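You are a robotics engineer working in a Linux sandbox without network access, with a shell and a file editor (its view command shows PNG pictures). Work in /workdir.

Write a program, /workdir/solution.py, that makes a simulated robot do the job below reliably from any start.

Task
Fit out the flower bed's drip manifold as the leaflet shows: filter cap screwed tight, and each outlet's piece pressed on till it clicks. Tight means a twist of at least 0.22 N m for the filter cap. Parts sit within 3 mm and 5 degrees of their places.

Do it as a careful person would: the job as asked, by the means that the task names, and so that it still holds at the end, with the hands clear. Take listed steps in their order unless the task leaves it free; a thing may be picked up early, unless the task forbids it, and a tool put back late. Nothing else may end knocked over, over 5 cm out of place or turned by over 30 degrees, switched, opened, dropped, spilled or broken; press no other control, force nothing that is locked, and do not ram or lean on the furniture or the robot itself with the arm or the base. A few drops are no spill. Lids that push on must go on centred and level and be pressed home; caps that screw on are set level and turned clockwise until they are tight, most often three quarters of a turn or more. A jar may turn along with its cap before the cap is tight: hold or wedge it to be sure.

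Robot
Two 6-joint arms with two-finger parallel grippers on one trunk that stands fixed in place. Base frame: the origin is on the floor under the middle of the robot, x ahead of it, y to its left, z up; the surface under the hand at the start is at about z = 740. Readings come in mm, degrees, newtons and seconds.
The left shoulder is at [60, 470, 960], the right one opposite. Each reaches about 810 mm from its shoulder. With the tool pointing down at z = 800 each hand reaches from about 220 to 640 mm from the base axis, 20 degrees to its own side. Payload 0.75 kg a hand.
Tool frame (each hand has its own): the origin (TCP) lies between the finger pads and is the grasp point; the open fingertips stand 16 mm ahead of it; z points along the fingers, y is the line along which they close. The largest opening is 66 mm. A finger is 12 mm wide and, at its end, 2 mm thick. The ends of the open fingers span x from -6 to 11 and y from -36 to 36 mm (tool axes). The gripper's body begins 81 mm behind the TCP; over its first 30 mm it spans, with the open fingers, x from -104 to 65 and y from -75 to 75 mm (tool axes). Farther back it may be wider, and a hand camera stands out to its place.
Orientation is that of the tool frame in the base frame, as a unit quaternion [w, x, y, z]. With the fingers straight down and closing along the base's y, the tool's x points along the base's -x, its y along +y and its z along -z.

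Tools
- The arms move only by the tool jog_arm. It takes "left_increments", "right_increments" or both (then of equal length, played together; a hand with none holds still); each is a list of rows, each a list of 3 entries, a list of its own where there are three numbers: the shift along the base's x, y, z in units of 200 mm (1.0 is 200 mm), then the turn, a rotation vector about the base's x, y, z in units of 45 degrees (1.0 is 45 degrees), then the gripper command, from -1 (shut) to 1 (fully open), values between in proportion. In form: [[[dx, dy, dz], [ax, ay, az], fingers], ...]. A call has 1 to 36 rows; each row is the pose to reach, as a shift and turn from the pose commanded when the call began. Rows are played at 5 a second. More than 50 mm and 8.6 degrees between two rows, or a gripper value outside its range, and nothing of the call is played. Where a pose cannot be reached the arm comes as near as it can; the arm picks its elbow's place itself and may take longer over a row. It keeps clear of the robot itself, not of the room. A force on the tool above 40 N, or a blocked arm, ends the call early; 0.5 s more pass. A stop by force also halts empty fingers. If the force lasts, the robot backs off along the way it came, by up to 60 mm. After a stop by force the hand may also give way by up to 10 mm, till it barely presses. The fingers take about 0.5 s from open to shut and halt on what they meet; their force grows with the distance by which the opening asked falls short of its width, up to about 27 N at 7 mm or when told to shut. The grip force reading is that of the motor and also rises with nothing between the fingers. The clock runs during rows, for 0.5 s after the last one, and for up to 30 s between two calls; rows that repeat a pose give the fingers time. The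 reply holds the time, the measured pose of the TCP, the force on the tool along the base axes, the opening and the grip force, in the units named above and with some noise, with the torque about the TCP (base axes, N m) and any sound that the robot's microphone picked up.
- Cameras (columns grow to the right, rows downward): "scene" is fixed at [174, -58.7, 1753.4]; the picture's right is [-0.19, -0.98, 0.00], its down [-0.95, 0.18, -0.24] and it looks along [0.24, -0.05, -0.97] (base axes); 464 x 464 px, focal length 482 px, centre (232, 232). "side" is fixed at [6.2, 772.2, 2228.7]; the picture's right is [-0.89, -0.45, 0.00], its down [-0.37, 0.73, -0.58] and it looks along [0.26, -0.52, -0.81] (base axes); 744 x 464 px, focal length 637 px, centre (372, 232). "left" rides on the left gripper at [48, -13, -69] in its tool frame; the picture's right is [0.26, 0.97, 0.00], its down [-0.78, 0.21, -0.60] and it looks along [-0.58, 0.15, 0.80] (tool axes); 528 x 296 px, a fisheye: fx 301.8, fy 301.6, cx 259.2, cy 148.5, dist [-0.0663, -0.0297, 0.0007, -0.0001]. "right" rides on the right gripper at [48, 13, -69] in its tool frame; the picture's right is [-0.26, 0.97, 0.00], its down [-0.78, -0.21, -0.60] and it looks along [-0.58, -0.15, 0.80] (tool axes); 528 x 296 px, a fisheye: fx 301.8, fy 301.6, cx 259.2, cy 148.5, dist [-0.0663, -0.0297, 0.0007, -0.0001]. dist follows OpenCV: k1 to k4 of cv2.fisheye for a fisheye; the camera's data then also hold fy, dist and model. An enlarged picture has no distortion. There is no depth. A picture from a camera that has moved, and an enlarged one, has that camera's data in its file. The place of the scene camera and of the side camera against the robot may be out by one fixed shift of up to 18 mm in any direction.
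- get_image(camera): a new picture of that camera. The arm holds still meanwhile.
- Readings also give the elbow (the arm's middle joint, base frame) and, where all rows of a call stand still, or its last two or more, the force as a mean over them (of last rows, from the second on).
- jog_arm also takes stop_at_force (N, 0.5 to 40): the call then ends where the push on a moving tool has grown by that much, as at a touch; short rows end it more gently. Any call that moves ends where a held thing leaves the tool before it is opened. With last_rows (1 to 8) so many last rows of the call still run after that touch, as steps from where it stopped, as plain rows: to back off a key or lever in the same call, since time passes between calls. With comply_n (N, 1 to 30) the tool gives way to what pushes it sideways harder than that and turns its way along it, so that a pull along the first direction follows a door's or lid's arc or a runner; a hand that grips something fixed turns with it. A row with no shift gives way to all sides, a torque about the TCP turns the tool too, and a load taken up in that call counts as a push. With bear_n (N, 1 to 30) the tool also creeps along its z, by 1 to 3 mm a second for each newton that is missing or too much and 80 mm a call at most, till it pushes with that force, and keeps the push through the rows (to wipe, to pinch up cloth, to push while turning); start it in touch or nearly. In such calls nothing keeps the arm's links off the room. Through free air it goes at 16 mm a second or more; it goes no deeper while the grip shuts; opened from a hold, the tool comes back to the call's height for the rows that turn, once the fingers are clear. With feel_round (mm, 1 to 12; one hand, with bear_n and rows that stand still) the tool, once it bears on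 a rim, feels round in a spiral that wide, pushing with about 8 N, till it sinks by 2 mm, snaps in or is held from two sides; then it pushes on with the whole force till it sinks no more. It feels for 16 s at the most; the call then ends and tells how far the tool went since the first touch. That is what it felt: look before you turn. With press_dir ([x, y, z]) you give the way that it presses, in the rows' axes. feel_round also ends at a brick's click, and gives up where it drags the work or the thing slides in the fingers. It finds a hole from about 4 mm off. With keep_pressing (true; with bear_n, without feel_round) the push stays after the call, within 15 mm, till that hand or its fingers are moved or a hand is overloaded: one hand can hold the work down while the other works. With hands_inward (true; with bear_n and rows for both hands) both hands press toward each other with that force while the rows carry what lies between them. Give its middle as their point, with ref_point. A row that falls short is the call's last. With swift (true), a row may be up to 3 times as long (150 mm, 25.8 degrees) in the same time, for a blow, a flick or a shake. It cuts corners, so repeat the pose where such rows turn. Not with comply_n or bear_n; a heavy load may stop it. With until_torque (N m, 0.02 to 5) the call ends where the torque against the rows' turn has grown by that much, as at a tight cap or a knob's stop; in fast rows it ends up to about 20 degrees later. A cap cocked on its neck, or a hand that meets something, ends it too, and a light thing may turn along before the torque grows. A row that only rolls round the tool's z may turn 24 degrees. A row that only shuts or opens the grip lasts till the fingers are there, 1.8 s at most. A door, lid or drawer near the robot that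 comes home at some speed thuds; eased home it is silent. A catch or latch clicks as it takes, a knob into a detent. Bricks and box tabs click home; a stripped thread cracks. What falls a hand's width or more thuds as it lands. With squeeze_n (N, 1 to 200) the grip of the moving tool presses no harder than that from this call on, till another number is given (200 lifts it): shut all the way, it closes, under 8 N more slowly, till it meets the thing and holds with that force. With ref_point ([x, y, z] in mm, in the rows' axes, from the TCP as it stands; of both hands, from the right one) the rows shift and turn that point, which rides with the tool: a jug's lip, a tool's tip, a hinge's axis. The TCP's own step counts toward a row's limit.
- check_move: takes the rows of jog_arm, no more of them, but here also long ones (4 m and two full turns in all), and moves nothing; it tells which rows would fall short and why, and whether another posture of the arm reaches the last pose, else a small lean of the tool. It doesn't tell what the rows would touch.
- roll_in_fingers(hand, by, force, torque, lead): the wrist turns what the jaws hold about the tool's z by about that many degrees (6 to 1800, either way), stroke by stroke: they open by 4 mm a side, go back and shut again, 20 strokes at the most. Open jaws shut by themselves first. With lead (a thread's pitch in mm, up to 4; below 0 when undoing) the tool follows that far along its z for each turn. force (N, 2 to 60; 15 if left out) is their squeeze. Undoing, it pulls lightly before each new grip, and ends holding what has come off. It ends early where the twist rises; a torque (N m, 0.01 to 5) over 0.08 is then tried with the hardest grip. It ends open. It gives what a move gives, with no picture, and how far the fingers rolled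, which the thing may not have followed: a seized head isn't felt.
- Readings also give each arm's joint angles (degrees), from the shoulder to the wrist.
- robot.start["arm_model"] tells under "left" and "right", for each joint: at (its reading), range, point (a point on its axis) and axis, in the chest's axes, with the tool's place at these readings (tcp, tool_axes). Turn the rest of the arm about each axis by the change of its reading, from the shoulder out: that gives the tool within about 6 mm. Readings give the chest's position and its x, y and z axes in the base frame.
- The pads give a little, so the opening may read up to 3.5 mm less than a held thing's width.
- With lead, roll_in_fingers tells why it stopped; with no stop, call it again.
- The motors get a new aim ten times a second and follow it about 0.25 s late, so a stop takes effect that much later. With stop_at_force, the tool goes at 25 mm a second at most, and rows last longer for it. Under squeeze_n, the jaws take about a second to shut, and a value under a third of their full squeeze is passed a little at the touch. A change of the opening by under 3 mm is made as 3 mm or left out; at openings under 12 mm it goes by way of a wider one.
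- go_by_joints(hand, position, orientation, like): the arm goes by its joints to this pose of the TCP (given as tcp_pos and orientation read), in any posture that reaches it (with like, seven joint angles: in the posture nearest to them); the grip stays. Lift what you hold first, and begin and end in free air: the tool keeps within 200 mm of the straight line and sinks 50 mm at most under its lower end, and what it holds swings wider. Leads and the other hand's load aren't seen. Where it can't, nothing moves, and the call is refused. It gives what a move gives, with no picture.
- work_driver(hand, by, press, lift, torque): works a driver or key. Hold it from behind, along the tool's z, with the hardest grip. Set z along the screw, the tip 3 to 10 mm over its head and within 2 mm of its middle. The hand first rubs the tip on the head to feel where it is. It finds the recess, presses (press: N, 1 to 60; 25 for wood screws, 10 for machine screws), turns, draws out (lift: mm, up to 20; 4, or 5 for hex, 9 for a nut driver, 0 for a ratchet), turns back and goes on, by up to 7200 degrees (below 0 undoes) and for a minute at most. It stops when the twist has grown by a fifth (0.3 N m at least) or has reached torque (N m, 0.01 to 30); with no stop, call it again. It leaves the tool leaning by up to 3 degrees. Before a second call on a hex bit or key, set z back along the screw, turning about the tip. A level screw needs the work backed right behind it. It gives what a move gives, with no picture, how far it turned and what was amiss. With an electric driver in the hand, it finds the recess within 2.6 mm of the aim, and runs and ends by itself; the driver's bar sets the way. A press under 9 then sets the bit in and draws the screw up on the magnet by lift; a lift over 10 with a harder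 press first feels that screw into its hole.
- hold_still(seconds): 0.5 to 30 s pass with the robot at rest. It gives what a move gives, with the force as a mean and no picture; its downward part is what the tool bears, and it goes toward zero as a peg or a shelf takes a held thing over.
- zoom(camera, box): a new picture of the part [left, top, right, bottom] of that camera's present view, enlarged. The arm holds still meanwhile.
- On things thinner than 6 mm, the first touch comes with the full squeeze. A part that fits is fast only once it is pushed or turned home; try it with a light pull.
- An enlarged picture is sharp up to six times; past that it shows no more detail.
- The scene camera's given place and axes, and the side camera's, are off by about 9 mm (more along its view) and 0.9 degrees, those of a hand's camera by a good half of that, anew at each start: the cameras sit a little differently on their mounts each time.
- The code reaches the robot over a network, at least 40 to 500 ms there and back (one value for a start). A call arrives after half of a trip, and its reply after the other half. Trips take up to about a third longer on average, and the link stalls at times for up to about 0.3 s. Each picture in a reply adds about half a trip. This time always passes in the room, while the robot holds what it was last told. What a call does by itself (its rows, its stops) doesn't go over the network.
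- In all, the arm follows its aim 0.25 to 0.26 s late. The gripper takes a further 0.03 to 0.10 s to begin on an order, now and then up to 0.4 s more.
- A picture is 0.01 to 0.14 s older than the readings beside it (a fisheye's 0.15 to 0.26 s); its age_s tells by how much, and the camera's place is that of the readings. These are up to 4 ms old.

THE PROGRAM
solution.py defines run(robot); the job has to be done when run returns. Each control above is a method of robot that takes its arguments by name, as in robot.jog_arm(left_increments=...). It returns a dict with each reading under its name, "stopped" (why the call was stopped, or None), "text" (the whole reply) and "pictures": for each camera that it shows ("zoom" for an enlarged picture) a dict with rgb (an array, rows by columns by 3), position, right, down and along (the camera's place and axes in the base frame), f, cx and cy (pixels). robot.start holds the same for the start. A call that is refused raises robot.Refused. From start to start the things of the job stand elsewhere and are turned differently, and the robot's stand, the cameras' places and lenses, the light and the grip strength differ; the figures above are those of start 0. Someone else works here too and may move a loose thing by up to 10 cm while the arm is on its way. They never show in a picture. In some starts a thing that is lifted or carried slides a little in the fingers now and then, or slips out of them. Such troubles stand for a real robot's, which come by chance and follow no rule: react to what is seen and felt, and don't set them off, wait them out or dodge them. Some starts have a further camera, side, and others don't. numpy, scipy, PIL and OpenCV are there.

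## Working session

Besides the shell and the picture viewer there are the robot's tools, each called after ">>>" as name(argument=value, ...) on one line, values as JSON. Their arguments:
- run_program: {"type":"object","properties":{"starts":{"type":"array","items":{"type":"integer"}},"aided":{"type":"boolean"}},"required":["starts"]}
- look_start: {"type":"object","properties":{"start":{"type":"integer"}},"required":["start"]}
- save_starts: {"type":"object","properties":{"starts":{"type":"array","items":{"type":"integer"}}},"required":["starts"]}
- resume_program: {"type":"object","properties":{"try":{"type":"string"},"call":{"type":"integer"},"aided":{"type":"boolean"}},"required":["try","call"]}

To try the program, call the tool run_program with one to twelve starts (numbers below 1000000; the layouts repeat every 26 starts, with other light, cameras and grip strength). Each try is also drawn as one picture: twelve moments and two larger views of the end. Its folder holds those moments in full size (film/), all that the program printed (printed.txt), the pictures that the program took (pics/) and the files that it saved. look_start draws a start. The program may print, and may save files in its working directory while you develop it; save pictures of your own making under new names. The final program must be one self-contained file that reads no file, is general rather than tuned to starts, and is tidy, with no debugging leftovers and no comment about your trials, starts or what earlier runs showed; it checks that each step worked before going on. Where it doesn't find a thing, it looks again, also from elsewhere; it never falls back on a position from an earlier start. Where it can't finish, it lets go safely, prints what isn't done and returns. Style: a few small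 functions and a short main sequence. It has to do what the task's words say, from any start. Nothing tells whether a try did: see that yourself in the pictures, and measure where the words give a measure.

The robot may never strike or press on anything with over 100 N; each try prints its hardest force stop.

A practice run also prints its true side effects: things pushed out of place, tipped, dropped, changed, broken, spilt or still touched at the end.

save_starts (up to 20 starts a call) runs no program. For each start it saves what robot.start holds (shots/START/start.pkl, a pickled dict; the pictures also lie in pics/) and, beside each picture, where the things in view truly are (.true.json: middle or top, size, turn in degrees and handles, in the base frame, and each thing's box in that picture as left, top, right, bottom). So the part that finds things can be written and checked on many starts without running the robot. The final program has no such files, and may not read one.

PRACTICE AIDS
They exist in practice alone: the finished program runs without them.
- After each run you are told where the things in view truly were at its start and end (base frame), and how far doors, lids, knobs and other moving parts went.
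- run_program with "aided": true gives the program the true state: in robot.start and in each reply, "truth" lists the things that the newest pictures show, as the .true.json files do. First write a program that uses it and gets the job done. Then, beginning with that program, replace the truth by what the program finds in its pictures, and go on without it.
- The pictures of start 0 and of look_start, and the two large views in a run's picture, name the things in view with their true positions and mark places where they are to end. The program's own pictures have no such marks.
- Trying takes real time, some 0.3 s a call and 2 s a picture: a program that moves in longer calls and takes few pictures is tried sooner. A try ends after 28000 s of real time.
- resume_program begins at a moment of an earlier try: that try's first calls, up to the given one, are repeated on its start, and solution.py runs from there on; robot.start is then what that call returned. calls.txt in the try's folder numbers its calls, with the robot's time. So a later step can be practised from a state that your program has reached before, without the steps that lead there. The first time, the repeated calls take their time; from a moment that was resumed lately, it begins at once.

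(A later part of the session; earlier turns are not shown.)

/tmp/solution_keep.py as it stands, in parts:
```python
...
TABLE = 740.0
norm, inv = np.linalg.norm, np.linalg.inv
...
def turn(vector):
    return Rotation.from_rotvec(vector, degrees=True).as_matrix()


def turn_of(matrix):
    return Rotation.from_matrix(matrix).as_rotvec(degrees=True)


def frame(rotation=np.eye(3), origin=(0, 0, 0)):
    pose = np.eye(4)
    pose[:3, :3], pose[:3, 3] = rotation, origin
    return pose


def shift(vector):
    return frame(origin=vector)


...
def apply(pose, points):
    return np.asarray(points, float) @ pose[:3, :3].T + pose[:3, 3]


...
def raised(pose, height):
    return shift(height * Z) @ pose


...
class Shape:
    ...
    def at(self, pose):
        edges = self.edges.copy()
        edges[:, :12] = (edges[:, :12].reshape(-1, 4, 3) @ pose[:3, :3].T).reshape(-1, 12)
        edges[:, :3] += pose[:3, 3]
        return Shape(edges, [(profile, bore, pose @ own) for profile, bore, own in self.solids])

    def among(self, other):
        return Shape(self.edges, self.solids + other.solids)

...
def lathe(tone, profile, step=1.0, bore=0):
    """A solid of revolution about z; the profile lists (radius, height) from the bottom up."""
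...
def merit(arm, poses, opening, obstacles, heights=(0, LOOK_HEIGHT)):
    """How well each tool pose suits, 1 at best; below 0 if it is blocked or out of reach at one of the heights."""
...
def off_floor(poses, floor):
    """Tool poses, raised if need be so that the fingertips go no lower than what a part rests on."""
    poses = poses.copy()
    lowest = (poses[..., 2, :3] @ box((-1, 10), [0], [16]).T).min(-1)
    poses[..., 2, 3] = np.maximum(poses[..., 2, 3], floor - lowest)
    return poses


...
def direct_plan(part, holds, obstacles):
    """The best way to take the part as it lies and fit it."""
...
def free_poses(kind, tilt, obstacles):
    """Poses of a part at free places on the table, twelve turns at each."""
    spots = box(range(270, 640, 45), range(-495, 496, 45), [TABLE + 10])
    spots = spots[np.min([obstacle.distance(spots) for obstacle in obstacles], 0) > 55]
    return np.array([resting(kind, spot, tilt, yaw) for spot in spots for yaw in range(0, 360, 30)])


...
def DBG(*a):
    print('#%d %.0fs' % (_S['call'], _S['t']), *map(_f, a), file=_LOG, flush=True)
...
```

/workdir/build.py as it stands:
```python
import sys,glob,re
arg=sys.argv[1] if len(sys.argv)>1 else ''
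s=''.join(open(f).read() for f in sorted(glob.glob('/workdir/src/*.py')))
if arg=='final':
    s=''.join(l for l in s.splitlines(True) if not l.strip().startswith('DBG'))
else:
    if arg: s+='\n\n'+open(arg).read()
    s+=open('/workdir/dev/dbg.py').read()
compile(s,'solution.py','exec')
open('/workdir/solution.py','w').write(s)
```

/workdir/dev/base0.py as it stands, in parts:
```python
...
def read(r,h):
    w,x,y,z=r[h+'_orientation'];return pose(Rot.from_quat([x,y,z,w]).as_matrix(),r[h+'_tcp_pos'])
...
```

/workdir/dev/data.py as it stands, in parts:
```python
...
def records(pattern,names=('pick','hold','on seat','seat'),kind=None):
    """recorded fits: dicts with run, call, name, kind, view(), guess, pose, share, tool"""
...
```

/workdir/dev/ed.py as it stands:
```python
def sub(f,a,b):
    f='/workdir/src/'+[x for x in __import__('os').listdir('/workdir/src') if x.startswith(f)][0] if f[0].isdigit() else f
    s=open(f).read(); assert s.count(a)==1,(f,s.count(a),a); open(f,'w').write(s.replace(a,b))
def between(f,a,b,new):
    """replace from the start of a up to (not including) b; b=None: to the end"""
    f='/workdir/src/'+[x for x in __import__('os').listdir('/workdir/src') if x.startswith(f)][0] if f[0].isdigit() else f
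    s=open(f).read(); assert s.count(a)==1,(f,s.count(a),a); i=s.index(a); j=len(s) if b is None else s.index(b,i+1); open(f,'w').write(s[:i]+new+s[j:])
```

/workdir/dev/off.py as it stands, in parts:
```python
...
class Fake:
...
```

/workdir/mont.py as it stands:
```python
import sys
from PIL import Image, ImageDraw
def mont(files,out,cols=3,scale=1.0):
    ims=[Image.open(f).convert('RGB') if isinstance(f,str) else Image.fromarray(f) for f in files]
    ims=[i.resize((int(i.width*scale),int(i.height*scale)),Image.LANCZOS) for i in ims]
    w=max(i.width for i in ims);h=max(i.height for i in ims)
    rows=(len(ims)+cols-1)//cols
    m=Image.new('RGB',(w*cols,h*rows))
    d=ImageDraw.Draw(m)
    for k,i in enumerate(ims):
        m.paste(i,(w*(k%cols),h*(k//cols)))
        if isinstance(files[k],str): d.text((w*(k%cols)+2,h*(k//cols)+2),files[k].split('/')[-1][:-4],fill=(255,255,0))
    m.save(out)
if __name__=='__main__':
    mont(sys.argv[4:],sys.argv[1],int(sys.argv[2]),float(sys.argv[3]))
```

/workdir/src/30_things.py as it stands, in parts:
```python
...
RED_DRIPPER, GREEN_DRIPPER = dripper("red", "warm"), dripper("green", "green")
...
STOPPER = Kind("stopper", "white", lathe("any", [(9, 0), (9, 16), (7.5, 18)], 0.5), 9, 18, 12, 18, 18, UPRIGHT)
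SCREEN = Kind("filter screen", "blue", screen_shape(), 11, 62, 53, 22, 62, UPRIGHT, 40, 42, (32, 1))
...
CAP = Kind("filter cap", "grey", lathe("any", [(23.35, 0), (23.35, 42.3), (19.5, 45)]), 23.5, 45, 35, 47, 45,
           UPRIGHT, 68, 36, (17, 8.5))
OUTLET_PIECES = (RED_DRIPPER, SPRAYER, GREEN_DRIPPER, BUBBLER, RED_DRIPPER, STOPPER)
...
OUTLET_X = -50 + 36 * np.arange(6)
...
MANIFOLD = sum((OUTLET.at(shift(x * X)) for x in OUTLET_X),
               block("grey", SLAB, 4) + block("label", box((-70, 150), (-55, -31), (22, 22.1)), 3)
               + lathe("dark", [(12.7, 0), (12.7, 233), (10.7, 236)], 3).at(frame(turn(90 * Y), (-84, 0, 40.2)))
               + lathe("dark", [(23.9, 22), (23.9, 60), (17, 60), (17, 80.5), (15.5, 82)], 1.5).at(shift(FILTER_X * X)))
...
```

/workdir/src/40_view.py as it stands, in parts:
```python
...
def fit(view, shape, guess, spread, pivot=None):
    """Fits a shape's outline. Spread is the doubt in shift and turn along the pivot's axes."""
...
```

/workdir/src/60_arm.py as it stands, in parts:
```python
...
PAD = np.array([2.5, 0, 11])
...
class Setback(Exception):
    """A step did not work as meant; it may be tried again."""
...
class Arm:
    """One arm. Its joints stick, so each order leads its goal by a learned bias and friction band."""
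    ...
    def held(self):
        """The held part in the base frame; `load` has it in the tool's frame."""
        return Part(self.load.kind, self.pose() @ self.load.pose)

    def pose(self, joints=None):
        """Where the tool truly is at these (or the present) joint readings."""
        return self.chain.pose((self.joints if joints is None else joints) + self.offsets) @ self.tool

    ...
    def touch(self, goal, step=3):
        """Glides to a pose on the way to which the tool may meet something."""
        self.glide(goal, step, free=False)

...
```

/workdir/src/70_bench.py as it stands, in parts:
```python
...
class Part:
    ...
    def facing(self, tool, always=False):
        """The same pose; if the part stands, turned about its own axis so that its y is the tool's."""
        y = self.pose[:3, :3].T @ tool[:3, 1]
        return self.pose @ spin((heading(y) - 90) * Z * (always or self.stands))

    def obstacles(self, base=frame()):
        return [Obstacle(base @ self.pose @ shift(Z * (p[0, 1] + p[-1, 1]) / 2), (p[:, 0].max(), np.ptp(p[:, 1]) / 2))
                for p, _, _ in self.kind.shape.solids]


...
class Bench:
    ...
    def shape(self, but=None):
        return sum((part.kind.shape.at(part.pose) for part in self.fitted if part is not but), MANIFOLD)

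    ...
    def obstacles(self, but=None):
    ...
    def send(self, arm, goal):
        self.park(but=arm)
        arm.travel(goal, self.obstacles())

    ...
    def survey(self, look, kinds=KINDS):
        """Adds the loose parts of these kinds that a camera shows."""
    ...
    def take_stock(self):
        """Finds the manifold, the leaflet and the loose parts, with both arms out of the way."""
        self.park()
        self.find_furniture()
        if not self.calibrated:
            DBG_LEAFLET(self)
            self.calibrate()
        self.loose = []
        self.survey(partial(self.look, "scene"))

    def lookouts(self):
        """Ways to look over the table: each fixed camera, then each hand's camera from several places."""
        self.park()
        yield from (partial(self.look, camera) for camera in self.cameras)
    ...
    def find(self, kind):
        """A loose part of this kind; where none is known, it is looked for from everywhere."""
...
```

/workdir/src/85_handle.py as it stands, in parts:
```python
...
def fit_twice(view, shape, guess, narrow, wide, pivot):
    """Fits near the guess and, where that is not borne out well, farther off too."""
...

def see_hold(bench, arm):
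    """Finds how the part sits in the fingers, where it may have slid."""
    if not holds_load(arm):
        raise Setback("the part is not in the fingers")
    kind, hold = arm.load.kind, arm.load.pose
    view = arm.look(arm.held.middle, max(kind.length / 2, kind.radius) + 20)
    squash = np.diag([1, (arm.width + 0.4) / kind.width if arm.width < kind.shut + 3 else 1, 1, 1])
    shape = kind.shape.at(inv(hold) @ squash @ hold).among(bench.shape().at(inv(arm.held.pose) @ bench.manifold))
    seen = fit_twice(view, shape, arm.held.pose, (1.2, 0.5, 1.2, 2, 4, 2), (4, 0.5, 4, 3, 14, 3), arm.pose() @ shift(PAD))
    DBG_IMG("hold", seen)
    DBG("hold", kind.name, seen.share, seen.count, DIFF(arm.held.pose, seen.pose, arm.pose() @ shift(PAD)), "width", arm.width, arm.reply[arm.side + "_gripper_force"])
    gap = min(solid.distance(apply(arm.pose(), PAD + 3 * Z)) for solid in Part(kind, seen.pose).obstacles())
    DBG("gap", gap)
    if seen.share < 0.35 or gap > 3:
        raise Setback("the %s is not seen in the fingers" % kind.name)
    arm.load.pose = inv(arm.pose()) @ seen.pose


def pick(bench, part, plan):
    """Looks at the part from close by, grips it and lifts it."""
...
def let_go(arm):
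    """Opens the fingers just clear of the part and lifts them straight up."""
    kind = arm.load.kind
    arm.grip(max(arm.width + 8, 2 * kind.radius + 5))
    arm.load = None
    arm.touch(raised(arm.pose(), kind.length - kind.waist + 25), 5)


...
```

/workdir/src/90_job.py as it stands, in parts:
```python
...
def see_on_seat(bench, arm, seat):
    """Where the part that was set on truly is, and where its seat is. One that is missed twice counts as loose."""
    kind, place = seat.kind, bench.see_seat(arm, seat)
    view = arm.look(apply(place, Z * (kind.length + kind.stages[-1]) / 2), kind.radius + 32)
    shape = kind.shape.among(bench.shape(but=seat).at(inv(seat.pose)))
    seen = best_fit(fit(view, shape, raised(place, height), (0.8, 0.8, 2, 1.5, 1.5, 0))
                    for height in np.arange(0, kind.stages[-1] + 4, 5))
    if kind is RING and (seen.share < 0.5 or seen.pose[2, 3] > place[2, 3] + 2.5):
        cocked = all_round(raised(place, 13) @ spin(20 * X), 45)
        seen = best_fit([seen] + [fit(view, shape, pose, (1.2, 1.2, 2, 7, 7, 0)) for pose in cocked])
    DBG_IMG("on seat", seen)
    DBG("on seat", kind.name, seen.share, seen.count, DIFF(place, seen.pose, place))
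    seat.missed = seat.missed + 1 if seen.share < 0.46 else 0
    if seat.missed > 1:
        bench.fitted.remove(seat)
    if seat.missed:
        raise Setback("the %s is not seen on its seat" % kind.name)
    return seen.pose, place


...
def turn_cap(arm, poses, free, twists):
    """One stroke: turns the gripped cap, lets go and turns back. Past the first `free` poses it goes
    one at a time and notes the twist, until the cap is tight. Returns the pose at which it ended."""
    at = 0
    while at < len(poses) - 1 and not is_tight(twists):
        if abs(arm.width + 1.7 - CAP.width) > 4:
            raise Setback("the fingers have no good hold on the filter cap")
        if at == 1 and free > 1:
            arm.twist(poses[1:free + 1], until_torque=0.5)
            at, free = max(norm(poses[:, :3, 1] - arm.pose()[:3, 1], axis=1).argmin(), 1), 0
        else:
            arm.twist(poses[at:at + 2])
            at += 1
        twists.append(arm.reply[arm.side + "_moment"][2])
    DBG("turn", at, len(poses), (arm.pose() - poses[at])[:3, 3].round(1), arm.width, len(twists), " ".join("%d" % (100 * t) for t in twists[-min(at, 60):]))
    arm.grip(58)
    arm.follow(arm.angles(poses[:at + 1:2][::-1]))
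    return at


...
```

```bash
cd /workdir && cat dev/off.py | head -40; cat dev/t_hold.py
```

```text
import sys,glob,pickle,time;sys.path[:0]=['/workdir/dev','/workdir']
from cam import *
from mont import mont
LAST={}
def DBG_FIT(view,shape,guess,res,terms,support,ch): LAST.update(terms=terms,support=support,change=ch)
def DBG(*a): pass
def DBG_IMG(*a): pass
DBG_LOOK=DBG_NOTE=DBG_FOLLOW=DBG_SAVE=DBG_IMG
for f in sorted(glob.glob('/workdir/src/*.py')): exec(compile(open(f).read(),f,'exec'))
def draw(view,shape,pose,im=None,col=(0,255,0),s=1):
    if im is None: im=cv2.resize(np.clip(view.rgb*1.25,0,255).astype(np.uint8),None,fx=s,fy=s,interpolation=cv2.INTER_CUBIC)
    p,_,_=shape.outline(apply(inv(pose),view.pose[:3,3]));u=view.project(apply(pose,p));u=u[view.shows(u)]
    for q in np.round((u+.5)*s-.5).astype(int): im[q[1],q[0]]=col
    return im
def bundle(make,dims,items,free,iters=6,prior=3.):
    """items: list of [view,pose,spread,pivot]; refines dims and poses together"""
    for it in range(iters):
        sh=make(dims);n=len(free);H=np.eye(n)/prior**2;g=np.zeros(n);shares=[]
        ds=[]
        for k in free:
            for e in (.003,-.003):
                s2=make({**dims,k:dims[k]+e})
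                if s2.edges.shape==sh.edges.shape: ds.append((s2.edges[:,:3]-sh.edges[:,:3])/e);break
        from scipy.spatial import cKDTree
        tree=cKDTree(sh.edges[:,:3]);back=[]
        for item in items:
            view,pose,spread,pivot=item;spread=np.array(spread,float)
            st,off,mv,pix,tones=edge_terms(view,sh,pose,pivot,spread,1.0)
            p,out,_=sh.outline(apply(inv(pose),view.pose[:3,3]));seen=view.shows(view.project(apply(pose,p)));p=p[seen];out=out[seen];idx=tree.query(p)[1]
            P=apply(pose,p);O=out@pose[:3,:3].T
            t=unit(view.project(P+.1*np.cross(O,unit(P-view.pose[:3,3])))-pix);nn=t[:,::-1]*[1,-1]
            sc=abs(((view.project(P+.01*O)-pix)*nn).sum(1))*100
            D=np.stack([(d[idx]*out).sum(1)*sc for d in ds],1)
            wd=np.maximum(1.2,sc*2.0*0.6**it)[:,None]
            near=st*np.exp(-.5*(off/wd)**2);peak=st**2*(abs(off-off[near.argmax(1)][:,None])<1.6)+1e-9;found=(peak*off).sum(1)/peak.sum(1)
            w=near.max(1)/(1+(found/wd[:,0])**2);shares.append(near.max(1).mean())
            A=inv(mv.T*w@mv+np.eye(6));B=mv.T*w@D;a=mv.T@(w*found)
            H+=D.T*w@D-B.T@A@B;g+=D.T@(w*found)-B.T@A@a;back.append((A,B,a,spread))
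        x=np.linalg.solve(H,g)
        for k,v in zip(free,x): dims[k]+=v
exec(open('/workdir/dev/data.py').read())
R=records(sys.argv[1],('hold','pick'));prev=None
for r in R:
    k=r['kind']
    if r['name']=='pick': prev=None;continue
    if k is RING or (len(sys.argv)>2 and sys.argv[2] not in k.name): continue
    v=r['view']();g=r['guess'] if prev is None else r['cam']@prev
    # tool frame from nominal mount
    a=Arm(Fake(0),r['side']);tool=r['cam']@inv(a.given_mount);piv=frame(tool[:3,:3],apply(g,k.waist*Z))
    n=fit(v,k.shape,g,(1.2,.5,1.2,2,4,2),piv);w=fit(v,k.shape,fit(v,k.shape,g,(4,.5,4,3,14,3),piv).pose,(1.2,.5,1.2,2,4,2),piv)
    d=lambda p:norm(apply(inv(r['cam'])@p,[0,0,0]))
    if prev is None: print('\n',r['run'],k.name,end=': ')
    print('#%d old %.1f(%.2f) new %.1f(%.2f)'%(r['call'],d(r['pose']),r['share'],d(n.pose),n.share)+(' WIDE %.1f(%.2f)'%(d(w.pose),w.share) if abs(d(w.pose)-d(n.pose))>1 else ''),end='; ')
    prev=inv(r['cam'])@n.pose
```

```bash
cd /workdir && cat > dev/t_stop.py <<'E'
exec(open('/workdir/dev/data.py').read())
R=records('02[678]_start*',('hold',),[STOPPER])
arms={s:Arm(Fake(0),s) for s in ('left','right')}
lid=lathe("any",[(7.5,17.9),(7.5,18)],0.5)
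fitted=sum((k.shape.at(shift((x,0,60))) for k,x in zip(OUTLET_PIECES[:5],OUTLET_X)),MANIFOLD)
last=None
for r in R:
    v=r['view']();g=r['guess'];tool=r['cam']@inv(arms[r['side']].given_mount);piv=frame(tool[:3,:3],apply(g,12*Z))
    seats=[q for q in records(r['run'],('seat',)) if q['call']<r['call']] if r['run']!=last or True else None
    m=seats[-1]['pose'];out=[]
    for sh in (STOPPER.shape,STOPPER.shape+lid):
        f=fit_twice(v,sh.among(fitted.at(inv(g)@m)),g,(1.2,.5,1.2,2,4,2),(4,.5,4,3,14,3),piv)
        d=inv(piv)@f.pose@inv(g)@piv
        out.append('%.2f/%3d %.1f,%.1f'%(f.share,f.count,norm(d[:3,3]),norm(turn_of(d[:3,:3]))))
    if r['run']!=last: print('\n'+r['run'],end=' ')
    last=r['run'];print('#%d'%r['call'],' > '.join(out),end=' | ')
E
time python3 dev/t_stop.py
```

```text
026_start1 #455 0.95/100 1.1,0.2 > 0.95/189 1.2,0.7 | #459 0.81/ 86 0.1,0.5 > 0.75/151 0.0,1.0 | #465 0.72/ 77 0.0,0.3 > 0.67/135 0.0,0.5 | 
026_start10 #470 0.89/ 92 1.1,0.7 > 0.90/165 1.5,0.5 | #475 0.94/ 98 0.2,0.7 > 0.94/172 0.4,1.1 | #481 0.93/ 98 0.2,0.1 > 0.93/169 0.3,0.4 | 
026_start11 #511 0.87/ 86 1.1,0.3 > 0.86/153 1.4,0.6 | #515 0.87/ 85 0.2,0.4 > 0.86/155 0.4,1.1 | #523 0.86/ 87 0.1,0.3 > 0.85/152 0.2,1.2 | 
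026_start13 #507 0.95/111 1.3,0.6 > 0.95/200 1.3,0.5 | #511 0.89/102 0.1,0.6 > 0.92/192 0.2,0.9 | #514 0.93/107 0.1,0.3 > 0.93/194 0.2,0.3 | 
026_start14 #469 0.95/104 1.0,0.3 > 0.96/195 0.9,0.7 | #474 0.98/111 1.1,0.6 > 0.98/202 1.1,1.1 | #481 0.97/108 0.0,0.1 > 0.96/198 0.1,0.7 | 
026_start8 #517 0.92/100 0.6,1.2 > 0.94/180 0.6,0.1 | #521 0.94/101 0.2,0.7 > 0.91/176 0.2,1.2 | #525 0.98/105 0.1,0.1 > 0.97/185 0.1,0.6 | 
026_start9 #448 0.90/ 85 1.3,0.5 > 0.84/152 1.6,0.6 | #453 0.98/101 0.3,0.6 > 0.93/173 0.5,1.2 | #462 0.96/100 0.1,0.9 > 0.93/171 0.2,0.9 | 
027_start12 #529 0.91/101 0.6,0.4 > 0.92/172 0.6,0.5 | #533 0.90/ 96 0.1,0.4 > 0.89/165 0.2,0.3 | #540 0.98/105 0.1,0.6 > 0.92/170 0.1,1.1 | 
027_start17 #516 0.88/ 87 1.0,0.6 > 0.89/173 1.3,0.5 | #518 0.90/ 99 0.3,0.7 > 0.90/174 0.4,0.9 | #533 0.90/ 98 2.5,1.5 > 0.81/149 2.7,0.6 | #537 0.94/103 0.4,0.5 > 0.87/160 0.4,0.6 | #540 0.80/ 86 0.2,0.3 > 0.76/138 0.1,0.1 | 
027_start18 #479 0.83/ 83 0.4,1.1 > 0.85/153 0.6,0.5 | #481 0.96/ 96 0.3,1.3 > 0.86/157 0.3,1.5 | #499 0.97/104 0.9,1.1 > 0.96/193 1.0,0.2 | #504 0.61/ 65 0.1,0.3 > 0.63/119 0.2,0.9 | #522 0.83/ 97 2.6,1.3 > 0.82/160 2.6,1.8 | #528 0.30/ 14 0.0,0.2 > 0.48/ 60 0.1,0.2 | #575 0.97/106 1.0,0.1 > 0.96/195 1.0,0.5 | #580 0.78/ 82 0.1,0.2 > 0.78/157 0.0,0.4 | #583 0.69/ 33 0.0,0.2 > 0.77/111 0.4,0.5 | 
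027_start20 #513 0.95/103 1.1,0.7 > 0.94/179 1.2,0.4 | #517 0.91/ 98 0.1,0.1 > 0.89/170 0.3,0.9 | #524 0.98/107 0.0,0.1 > 0.94/179 0.2,0.8 | 
027_start21 #571 0.99/117 0.9,0.6 > 0.92/186 0.9,0.2 | #575 0.98/116 0.0,0.3 > 0.96/192 0.0,0.8 | #583 0.97/114 0.0,1.0 > 0.94/189 0.0,0.3 | 
027_start22 #450 0.92/110 1.5,0.5 > 0.89/189 1.4,0.6 | #455 0.89/106 0.7,1.1 > 0.94/152 0.2,0.1 | #460 0.90/108 0.2,0.3 > 0.94/154 0.5,1.0 | 
027_start23 #470 0.94/101 1.3,0.8 > 0.95/192 1.3,0.5 | #475 0.81/ 87 0.1,0.6 > 0.77/152 0.1,1.0 | #479 0.97/104 0.1,0.2 > 0.93/183 0.1,0.6 | 
027_start24 #486 0.95/109 1.2,0.7 > 0.94/197 1.0,0.4 | #490 0.97/111 0.1,0.4 > 0.97/203 0.2,0.9 | #495 0.93/108 0.0,0.6 > 0.93/196 0.3,1.4 | 
028_start109 #530 0.95/ 96 0.7,0.7 > 0.92/171 0.8,0.6 | #534 0.92/ 93 0.0,0.2 > 0.89/166 0.1,0.7 | #541 0.95/ 95 0.1,1.9 > 0.92/168 0.1,2.0 | 
028_start136 #639 0.95/107 1.0,0.5 > 0.92/184 1.0,0.5 | #643 0.96/108 0.0,0.1 > 0.93/186 0.0,0.8 | #650 0.96/107 0.0,0.3 > 0.94/187 0.1,0.7 | 
028_start163 #517 0.97/102 0.4,0.7 > 0.96/189 0.4,0.1 | #521 0.92/ 97 0.0,0.2 > 0.94/186 0.0,0.8 | #525 0.93/ 66 0.1,0.5 > 0.95/152 0.1,1.0 | 
028_start197 #474 0.97/114 1.1,0.6 > 0.96/203 0.9,0.5 | #478 0.94/112 0.1,0.3 > 0.94/199 0.3,0.7 | #484 0.93/109 0.1,1.2 > 0.93/198 0.5,2.1 | Traceback (most recent call last):
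  File "/workdir/dev/t_stop.py", line 10, in <module>
    m=seats[-1]['pose'];out=[]
      ~~~~~^^^^
IndexError: list index out of range

real	0m10.722s
user	0m19.887s
sys	0m0.383s
```

```bash
cd /workdir && sed -i "s/'02\[678\]_start\*'/'028_start356'/; s/m=seats\[-1\]\['pose'\]/m=seats[-1]['pose'] if seats else frame()/" dev/t_stop.py && python3 dev/t_stop.py
cat > dev/t_stop2.py <<'E'
exec(open('/workdir/dev/data.py').read())
lid=lathe("any",[(7.5,17.9),(7.5,18)],0.5)
fitted=sum((k.shape.at(shift((x,0,60))) for k,x in zip(OUTLET_PIECES[:5],OUTLET_X)),MANIFOLD)
for name in ('pick','on seat'):
  print('\n',name)
  for r in records('02[678]_start*',(name,),[STOPPER]):
    v=r['view']();g=r['guess'];out=[]
    for sh in (STOPPER.shape,STOPPER.shape+lid):
        if name=='pick': f=fit(v,sh,g,(3,3,1,0,0,0),shift(apply(g,9*Z)))
        else: f=fit(v,sh.among(fitted.at(shift((-130,0,-60)))),g,(.8,.8,2,1.5,1.5,0))
        out.append(f)
    print(r['run'][9:],'%.2f>%.2f %.1f'%(out[0].share,out[1].share,norm((out[0].pose-out[1].pose)[:3,3])),end=' | ')
E
python3 dev/t_stop2.py
```

```text
028_start356 #487 0.87/ 83 0.4,0.8 > 0.88/149 0.5,0.5 | #489 0.93/ 87 0.2,0.9 > 0.90/153 0.2,1.1 | #506 0.98/104 0.5,0.7 > 0.97/195 0.4,0.2 | #511 0.33/ 30 0.1,0.2 > 0.41/ 76 0.1,1.0 | #550 0.97/108 0.1,1.1 > 0.96/193 0.2,0.3 | #555 0.44/ 46 0.3,1.4 > 0.49/ 93 0.3,1.5 | #559 0.38/ 15 0.1,0.2 > 0.00/  0 0.0,0.0 | #595 0.96/107 1.3,1.0 > 0.96/194 1.3,0.2 | #600 0.50/ 56 0.1,0.6 > 0.50/100 0.1,1.4 | #604 0.20/  9 0.0,0.3 > 0.40/ 54 0.1,0.5 | #674 0.97/110 0.7,0.9 > 0.96/197 0.7,0.2 | #679 0.45/ 38 0.3,0.8 > 0.50/ 90 0.2,1.3 | #684 0.24/ 10 4.6,4.4 > 0.37/ 50 0.5,0.4 | #721 0.98/108 0.4,0.5 > 0.97/199 0.5,0.4 | #726 0.43/ 48 0.1,0.5 > 0.47/ 96 0.1,1.2 | 
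 pick
1 0.89>0.88 0.1 | 10 0.10>0.12 8.5 | 10 0.99>0.81 0.0 | 11 0.99>0.76 0.0 | 13 0.93>0.89 0.0 | 14 0.88>0.87 0.0 | 8 0.97>0.95 0.0 | 9 0.99>0.86 0.1 | 12 0.98>0.77 0.0 | 17 0.99>0.78 0.0 | 17 0.98>0.88 0.0 | 18 0.97>0.82 0.0 | 18 0.98>0.97 0.0 | 18 0.01>0.01 0.3 | 18 0.98>0.82 0.0 | 20 0.98>0.87 0.0 | 21 0.95>0.87 0.0 | 22 0.96>0.92 0.0 | 23 0.97>0.90 0.0 | 24 0.90>0.85 0.0 | 109 0.98>0.90 0.0 | 136 0.99>0.89 0.0 | 163 0.93>0.91 0.0 | 197 0.93>0.93 0.1 | 224 1.00>0.98 0.1 | 224 0.79>0.70 0.6 | 253 0.94>0.87 0.0 | 260 0.98>0.84 0.0 | 289 0.98>0.86 0.0 | 337 0.95>0.83 0.1 | 356 0.98>0.82 0.1 | 356 1.00>0.98 0.0 | 356 0.97>0.88 0.0 | 356 0.96>0.86 0.0 | 356 0.95>0.87 0.0 | 356 0.98>0.89 0.0 | 54 0.98>0.88 0.0 | 82 0.99>0.89 0.0 | 82 0.99>0.88 0.1 | 
 on seat
1 0.86>0.81 0.1 | 10 0.91>0.84 0.2 | 11 1.00>0.85 0.2 | 13 0.96>0.89 0.1 | 14 0.87>0.86 0.2 | 8 0.89>0.71 0.1 | 9 1.00>0.88 0.3 | 12 0.74>0.61 0.1 | 17 1.00>0.83 0.3 | 18 0.32>0.26 0.0 | 18 0.95>0.91 0.0 | 20 0.97>0.86 0.1 | 21 0.90>0.82 0.0 | 22 0.97>0.91 0.1 | 23 1.00>0.86 0.0 | 24 0.90>0.87 0.1 | 109 1.00>0.84 0.1 | 136 0.89>0.84 0.1 | 163 0.90>0.78 0.1 | 197 0.90>0.92 0.1 | 224 0.99>0.72 0.2 | 253 0.94>0.88 0.1 | 260 0.98>0.85 0.1 | 289 0.99>0.86 0.2 | 337 0.98>0.85 0.2 | 356 0.40>0.33 0.1 | 356 0.31>0.22 0.2 | 356 0.42>0.37 0.2 | 356 0.40>0.36 0.4 | 54 0.99>0.85 0.1 | 82 0.99>0.87 0.1 | 
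```

```bash
cd /workdir && grep " on seat " runs/02[1-8]_start*/log.txt | python3 -c "
import sys,re,collections
D=collections.defaultdict(list)
for l in sys.stdin:
    m=re.search(r'runs/(\S+)/log.txt:#(\d+) \d+s on seat ([a-z ]+) ([\d.]+) ([\d.]+)',l)
    if m: D[m[3]].append((float(m[4]),m[1].replace('_start','/')+'#'+m[2]))
for k,v in D.items(): print(k,len(v),sorted(v)[:8])
"; grep -E " (pick|seat) " runs/02[6-8]_start*/log.txt | python3 -c "
import sys,re,collections
D=collections.defaultdict(list)
for l in sys.stdin:
    m=re.search(r'runs/(\S+)/log.txt:#(\d+) \d+s (pick [a-z ]+|seat) ([\d.]+) ',l)
    if m: D[m[3]].append((float(m[4]),m[1].replace('_start','/')+'#'+m[2]))
for k,v in D.items(): print(k,len(v),sorted(v)[:6])
"; grep -h Setback runs/02[6-8]_start*/printed.txt | cut -c1-70 | sort | uniq -c | sort -rn
```

```text
filter screen 41 [(0.78, '023/0#88'), (0.78, '026/14#89'), (0.79, '026/12#90'), (0.8, '021/25#82'), (0.8, '028/136#87'), (0.81, '028/337#85'), (0.82, '024/25#82'), (0.82, '027/12#90')]
sealing ring 83 [(0.0, '028/136#153'), (0.33, '023/8#209'), (0.34, '023/8#226'), (0.36, '023/8#203'), (0.39, '023/8#181'), (0.57, '023/1#167'), (0.58, '023/1#178'), (0.61, '026/12#123')]
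filter cap 80 [(0.36, '026/12#220'), (0.39, '026/12#174'), (0.39, '026/12#197'), (0.39, '026/12#309'), (0.4, '026/12#244'), (0.4, '026/12#333'), (0.41, '026/12#383'), (0.42, '026/12#355')]
red dripper 73 [(0.68, '026/10#321'), (0.74, '023/3#328'), (0.74, '028/109#513'), (0.75, '021/4#471'), (0.77, '028/337#368'), (0.79, '026/1#299'), (0.79, '027/22#437'), (0.79, '028/289#285')]
sprayer 36 [(0.86, '026/13#360'), (0.87, '023/5#605'), (0.87, '026/14#341'), (0.87, '027/12#387'), (0.87, '027/24#361'), (0.88, '023/7#486'), (0.88, '026/8#413'), (0.88, '027/20#392')]
green dripper 36 [(0.77, '026/13#409'), (0.78, '023/5#660'), (0.78, '028/260#437'), (0.79, '023/0#409'), (0.8, '027/21#481'), (0.8, '028/197#399'), (0.81, '028/163#440'), (0.82, '026/8#444')]
bubbler 36 [(0.63, '027/18#425'), (0.67, '023/3#435'), (0.67, '023/7#557'), (0.67, '026/14#418'), (0.67, '028/253#391'), (0.67, '028/54#389'), (0.68, '021/25#656'), (0.68, '023/25#417')]
stopper 40 [(0.31, '028/356#577'), (0.32, '027/18#547'), (0.4, '028/356#529'), (0.4, '028/356#702'), (0.42, '028/356#656'), (0.74, '027/12#546'), (0.86, '023/7#620'), (0.86, '026/1#471')]
pick filter screen 30 [(0.61, '026/8#74'), (0.63, '027/21#80'), (0.64, '026/8#57'), (0.65, '026/11#60'), (0.65, '028/136#57'), (0.65, '028/54#58')]
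seat 539 [(0.52, '028/54#239'), (0.53, '027/22#134'), (0.53, '027/22#250'), (0.53, '027/24#66'), (0.54, '028/260#98'), (0.55, '026/14#88')]
pick sealing ring 34 [(0.0, '028/136#90'), (0.72, '026/8#123'), (0.72, '028/136#108'), (0.75, '028/136#190'), (0.77, '028/163#105'), (0.78, '027/24#82')]
pick filter cap 31 [(0.65, '027/20#120'), (0.65, '027/21#188'), (0.65, '028/163#150'), (0.66, '028/54#108'), (0.67, '026/8#168'), (0.68, '028/253#110')]
pick red dripper 80 [(0.0, '026/9#399'), (0.0, '028/109#277'), (0.02, '028/356#415'), (0.6, '028/356#427'), (0.62, '028/356#444'), (0.71, '026/13#471')]
pick sprayer 34 [(0.78, '027/22#288'), (0.83, '026/13#314'), (0.86, '026/14#317'), (0.88, '028/260#352'), (0.89, '026/1#307'), (0.89, '028/109#345')]
pick green dripper 33 [(0.61, '026/13#368'), (0.84, '026/14#348'), (0.87, '028/54#315'), (0.88, '027/12#395'), (0.89, '026/14#365'), (0.89, '028/224#374')]
pick bubbler 36 [(0.87, '027/24#405'), (0.91, '026/1#367'), (0.91, '027/22#355'), (0.91, '028/224#423'), (0.92, '028/82#476'), (0.93, '026/11#403')]
pick stopper 39 [(0.01, '027/18#558'), (0.1, '026/10#450'), (0.79, '028/224#515'), (0.88, '026/14#463'), (0.89, '026/1#447'), (0.9, '027/24#479')]
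      8 Setback: the fingers have no good hold on the filter cap
      6 Setback: the stopper is not seen in the fingers
      5 Setback: the stopper is not seen on its seat
      3 Setback: the red dripper is not where it was
      2 Setback: the stopper is not where it was
      2 Setback: the left arm stopped in row 5 (left hand): the force on the t
      1 Setback: the sealing ring is not where it was
      1 Setback: the sealing ring is not seen on its seat
      1 Setback: the right arm stopped in row 4 (right hand): the force on the
```

```bash
cd /workdir && grep " on seat filter cap" runs/02[1-8]_start*/log.txt | grep -v 026_start12 | awk '{print $7}' | sort -n | head -5 | tr '\n' ' '; grep -l "left the tool\|not in the fingers" runs/02[1-8]_start*/log.txt; cat > /tmp/e.py <<'E'
exec(open('/workdir/dev/ed.py').read())
sub('85','''def see_hold(bench, arm):
    """Finds how the part sits in the fingers, where it may have slid."""
''','''def feels(arm, kind):
    """Whether the shut fingers, with the give of their pads, stand at this kind's width."""
    return abs(arm.width + 1.7 - kind.width) < 4


def see_hold(bench, arm):
    """Finds how the part sits in the fingers, where it may have slid. One that is hidden, or does
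    not stand out from what lies behind it, counts as unmoved so long as the fingers feel it."""
''')
sub('85','''    if seen.share < 0.35 or gap > 3:
        raise Setback("the %s is not seen in the fingers" % kind.name)
    arm.load.pose = inv(arm.pose()) @ seen.pose
''','''    if seen.share > 0.35 and seen.count > 25 and gap < 3:
        arm.load.pose = inv(arm.pose()) @ seen.pose
    elif not feels(arm, kind):
        raise Setback("the %s is not seen in the fingers" % kind.name)
''')
sub('90','if abs(arm.width + 1.7 - CAP.width) > 4:','if not feels(arm, CAP):')
sub('70','''        self.survey(partial(self.look, "scene"))
''','''        self.survey(partial(self.look, "scene"))
        for seat in [seat for seat in self.fitted if seat.missed]:    # it is empty if its part lies on the table
            if sum(part.kind is seat.kind for part in self.loose + self.fitted) > max(OUTLET_PIECES.count(seat.kind), 1):
                self.fitted.remove(seat)
''')
E
python3 /tmp/e.py; cat dev/m_ring2.py | head -40
```

```text
0.64 0.68 0.68 0.69 0.70 runs/023_start7/log.txt
runs/023_start8/log.txt
runs/024_start0/log.txt
runs/024_start25/log.txt
runs/025_start7/log.txt
runs/028_start109/log.txt
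def run(robot):
    bench = Bench(robot)
    persist(bench, Bench.take_stock)
    seat = Part(RING, shift((FILTER_X, 0, 60)))
    part = bench.find(RING)
    plan0 = choose_plan(bench, part, seat)
    rel = plan0.pose[:3, 3] - part.pose[:3, 3]
    for shut in (41, 37, 33) * 5:
        RING.shut = shut
        plan = Plan(1, plan0.arm, frame(plan0.pose[:3, :3], part.pose[:3, 3] + rel), plan0.opening)
        arm = plan.arm
        try:
            pick(bench, part, plan)
            here = arm.pose()
            arm.touch(raised(here, 80), 25)
            arm.touch(here, 25)
            see_hold(bench, arm)
        except Setback as s:
            print(shut, s)
        arm.touch(plan.pose, 6)
        if arm.load:
            let_go(arm)
        part = Part(RING, frame(part.pose[:3, :3], (*part.pose[:2, 3], TABLE)))
        bench.loose = [p for p in bench.loose if p.kind is not RING] + [part]
```

```bash
cd /workdir && python3 - <<'E'
exec(open('/workdir/dev/ed.py').read())
sub('90','seen.share < 0.46','seen.share < 0.5')
E
grep -v " mv " runs/028_start109/log.txt | grep -B6 -A10 "left the tool" | cut -c1-200
```

```text
#71 194s lowered [0.19 2.25 1.44] 1.56
#74 200s poise left 0.99 0.00
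#76 203s seat 0.66 190.48 [-0.2  0.4  0.9 -0.3  0.2 -0.1]
#77 203s on seat filter screen 0.84 113.09 [-0.  -0.2  0.3  0.3 -0.2 -0. ]
#77 203s PLAN sealing ring left 0.72 False
#80 215s pick sealing ring 0.90 [-1.1 -0.5  1.8  0.   0.   0. ]
#85 225s TEXT left ['stopped in row 1 (left hand): the held thing left the tool; the commanded pose is now the measured one']
#85 225s gripped 34.60 2.50 [ 0.83 -0.38 -0.03] 0.00
#86 226s regain left False
#88 229s hold sealing ring 0.89 204.48 [ 1.6  0.   0.3 -0.7 -0.4  2.3] width 34.60 2.30
#88 229s gap -2.30
#92 243s seat 0.73 125.89 [ 0.   0.7  1.1 -0.1  0.2 -0. ]
#93 243s hold sealing ring 0.88 202.51 [ 0.  -0.  -0.   0.4  0.3  2.2] width 34.60 2.10
#93 243s gap -2.29
#96 250s lower sealing ring [ 0.32  0.09 -1.  ] w 46.20
#97 253s lower sealing ring [ 0.15 -0.19  1.21] w 46.20
#98 253s hold sealing ring 0.66 136.89 [-0.  -0.   0.  -0.2  0.3 -0. ] width 46.20 32.70
```

```bash
cd /workdir && cat > dev/m_drop.py <<'E'
_hemmed = move_hemmed_in
_todo = [(STOPPER, 90), (SCREEN, 90), (CAP, 90), (GREEN_DRIPPER, 0)]
def move_hemmed_in(bench, seats):
    while _todo:
        kind, tilt = _todo.pop(0)
        part = bench.find(kind)
        hold = frame(turn((52 - 180) * Y), PAD) @ shift(-kind.waist * Z)
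        plan = direct_plan(part, [(1, a, hold) for a in bench.arms], bench.obstacles(but=part))
        if plan.merit <= 0: continue
        pick(bench, part, plan); arm = plan.arm; obstacles = bench.obstacles()
        poses = free_poses(kind, tilt, obstacles) @ inv(arm.load.facing(frame(), always=True))
        scores = np.minimum(merit(arm, poses, arm.width + 8, obstacles), .6) * (1 - norm(poses[:, :3, 3] - arm.held.middle, axis=1) / 900)
        scores *= np.random.default_rng(int(bench.manifold[0, 3])).uniform(.8, 1, len(scores))
        goal = poses[scores.argmax()]
        bench.send(arm, raised(goal, 25)); arm.touch(off_floor(goal, TABLE)); bench.loose.append(arm.held); let_go(arm)
        DBG("TOPPLED", kind.name, bench.loose[-1].middle, bench.loose[-1].pose[:3, 2])
        if not _todo: bench.take_stock()
    _hemmed(bench, seats)
E
python3 build.py dev/m_drop.py
```

```text
(no output)
```

>>> run_program(starts=[356,390,417,423], aided=true)

```text
start 356: the program ran to its end; ended at 1491 s after 622 calls; force stops 0; side effects: none; picture: runs/029_start356/film.png
truly, at the start (base frame, mm): drip manifold middle [495.0, 94.0, 781.0], turned -1.0 degrees; filter screen middle [386.0, -71.0, 771.0], turned 120.0 degrees; sealing ring middle [444.0, 216.0, 744.0], turned -138.0 degrees; filter cap middle [585.0, 208.0, 762.0], turned 179.0 degrees; dripper middle [389.0, -134.0, 751.0], turned -34.0 degrees; sprayer middle [545.0, -390.0, 750.0], turned -146.0 degrees; dripper middle [382.0, -316.0, 751.0], turned -140.0 degrees; bubbler middle [556.0, -141.0, 752.0], turned -57.0 degrees; dripper middle [535.0, -269.0, 751.0], turned -125.0 degrees; stopper middle [471.0, -274.0, 749.0], turned 21.0 degrees
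truly, at the end (base frame, mm): drip manifold middle [495.0, 92.0, 781.0], turned -1.0 degrees; filter screen middle [387.0, 94.0, 811.0], turned 171.0 degrees; sealing ring middle [388.0, 93.0, 804.0], turned -1.0 degrees; filter cap middle [387.0, 94.0, 830.0], turned 115.0 degrees; dripper middle [589.0, 91.0, 815.0], turned 87.0 degrees; sprayer middle [481.0, 93.0, 824.0], turned -107.0 degrees; dripper middle [517.0, 92.0, 815.0], turned 85.0 degrees; bubbler middle [553.0, 91.0, 817.0], turned 104.0 degrees; dripper middle [445.0, 93.0, 815.0], turned -92.0 degrees; stopper middle [625.0, 90.0, 809.0], turned -6.0 degrees
The filter cap stopped at a twist of 0.78 N m.
Done: the filter cap is tight and all six pieces have clicked home.

start 390: the program ran to its end; ended at 1391 s after 593 calls; force stops 0; side effects: none; picture: runs/029_start390/film.png
truly, at the start (base frame, mm): drip manifold middle [477.0, -85.0, 781.0], turned -91.0 degrees; filter screen middle [520.0, 199.0, 771.0], turned -153.0 degrees; sealing ring middle [356.0, 95.0, 744.0], turned -132.0 degrees; filter cap middle [634.0, 241.0, 762.0], turned 153.0 degrees; dripper middle [590.0, -142.0, 751.0], turned -32.0 degrees; sprayer middle [629.0, -363.0, 750.0], turned 129.0 degrees; dripper middle [432.0, -330.0, 751.0], turned -115.0 degrees; bubbler middle [414.0, -424.0, 752.0], turned 164.0 degrees; dripper middle [544.0, -320.0, 751.0], turned -118.0 degrees; stopper middle [584.0, -429.0, 749.0], turned -140.0 degrees
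truly, at the end (base frame, mm): drip manifold middle [476.0, -84.0, 781.0], turned -91.0 degrees; filter screen middle [478.0, 23.0, 811.0], turned 173.0 degrees; sealing ring middle [478.0, 24.0, 804.0], turned 131.0 degrees; filter cap middle [478.0, 24.0, 830.0], turned -142.0 degrees; dripper middle [475.0, -178.0, 815.0], turned -82.0 degrees; sprayer middle [477.0, -70.0, 824.0], turned 170.0 degrees; dripper middle [476.0, -106.0, 815.0], turned 179.0 degrees; bubbler middle [475.0, -142.0, 817.0], turned -74.0 degrees; dripper middle [477.0, -34.0, 815.0], turned -164.0 degrees; stopper middle [474.0, -214.0, 809.0], turned -128.0 degrees
Setback: the fingers do not get round the filter screen
The filter cap stopped at a twist of 0.78 N m.
Done: the filter cap is tight and all six pieces have clicked home.

start 417: the program ran to its end; ended at 1280 s after 538 calls; force stops 0; side effects: none; picture: runs/029_start417/film.png
truly, at the start (base frame, mm): drip manifold middle [519.0, 42.0, 781.0], turned -62.0 degrees; filter screen middle [560.0, 257.0, 771.0], turned -57.0 degrees; sealing ring middle [464.0, 260.0, 744.0], turned -85.0 degrees; filter cap middle [464.0, 350.0, 762.0], turned 119.0 degrees; dripper middle [449.0, -383.0, 751.0], turned 114.0 degrees; sprayer middle [344.0, -264.0, 750.0], turned 168.0 degrees; dripper middle [490.0, -233.0, 751.0], turned 79.0 degrees; bubbler middle [334.0, -13.0, 752.0], turned -22.0 degrees; dripper middle [403.0, -241.0, 751.0], turned -20.0 degrees; stopper middle [625.0, -211.0, 749.0], turned 79.0 degrees
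truly, at the end (base frame, mm): drip manifold middle [520.0, 42.0, 781.0], turned -62.0 degrees; filter screen middle [470.0, 138.0, 811.0], turned -71.0 degrees; sealing ring middle [469.0, 137.0, 804.0], turned -148.0 degrees; filter cap middle [470.0, 137.0, 830.0], turned 112.0 degrees; dripper middle [563.0, -42.0, 815.0], turned -114.0 degrees; sprayer middle [513.0, 54.0, 824.0], turned -111.0 degrees; dripper middle [530.0, 22.0, 815.0], turned 10.0 degrees; bubbler middle [546.0, -10.0, 817.0], turned -83.0 degrees; dripper middle [496.0, 86.0, 815.0], turned -102.0 degrees; stopper middle [580.0, -74.0, 809.0], turned 169.0 degrees
The filter cap stopped at a twist of 0.83 N m.
Done: the filter cap is tight and all six pieces have clicked home.

start 423: the program ran to its end; ended at 1569 s after 710 calls; force stops 0; side effects: none; picture: runs/029_start423/film.png
truly, at the start (base frame, mm): drip manifold middle [415.0, -125.0, 781.0], turned 101.0 degrees; filter screen middle [393.0, 80.0, 771.0], turned -120.0 degrees; sealing ring middle [622.0, 244.0, 744.0], turned 81.0 degrees; filter cap middle [453.0, 121.0, 762.0], turned 90.0 degrees; dripper middle [244.0, -253.0, 751.0], turned -138.0 degrees; sprayer middle [355.0, -356.0, 750.0], turned -83.0 degrees; dripper middle [648.0, -158.0, 751.0], turned 44.0 degrees; bubbler middle [555.0, -366.0, 752.0], turned 69.0 degrees; dripper middle [608.0, -368.0, 751.0], turned -104.0 degrees; stopper middle [557.0, -87.0, 749.0], turned -111.0 degrees
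truly, at the end (base frame, mm): drip manifold middle [414.0, -126.0, 781.0], turned 100.0 degrees; filter screen middle [433.0, -232.0, 811.0], turned 80.0 degrees; sealing ring middle [433.0, -233.0, 804.0], turned 33.0 degrees; filter cap middle [433.0, -233.0, 830.0], turned 145.0 degrees; dripper middle [397.0, -34.0, 815.0], turned -180.0 degrees; sprayer middle [417.0, -140.0, 824.0], turned 137.0 degrees; dripper middle [410.0, -105.0, 815.0], turned 170.0 degrees; bubbler middle [404.0, -69.0, 817.0], turned 150.0 degrees; dripper middle [423.0, -175.0, 815.0], turned 142.0 degrees; stopper middle [391.0, 2.0, 809.0], turned 174.0 degrees
Setback: the sealing ring is not seen in the fingers
The filter cap stopped at a twist of 0.46 N m.
Done: the filter cap is tight and all six pieces have clicked home.
```

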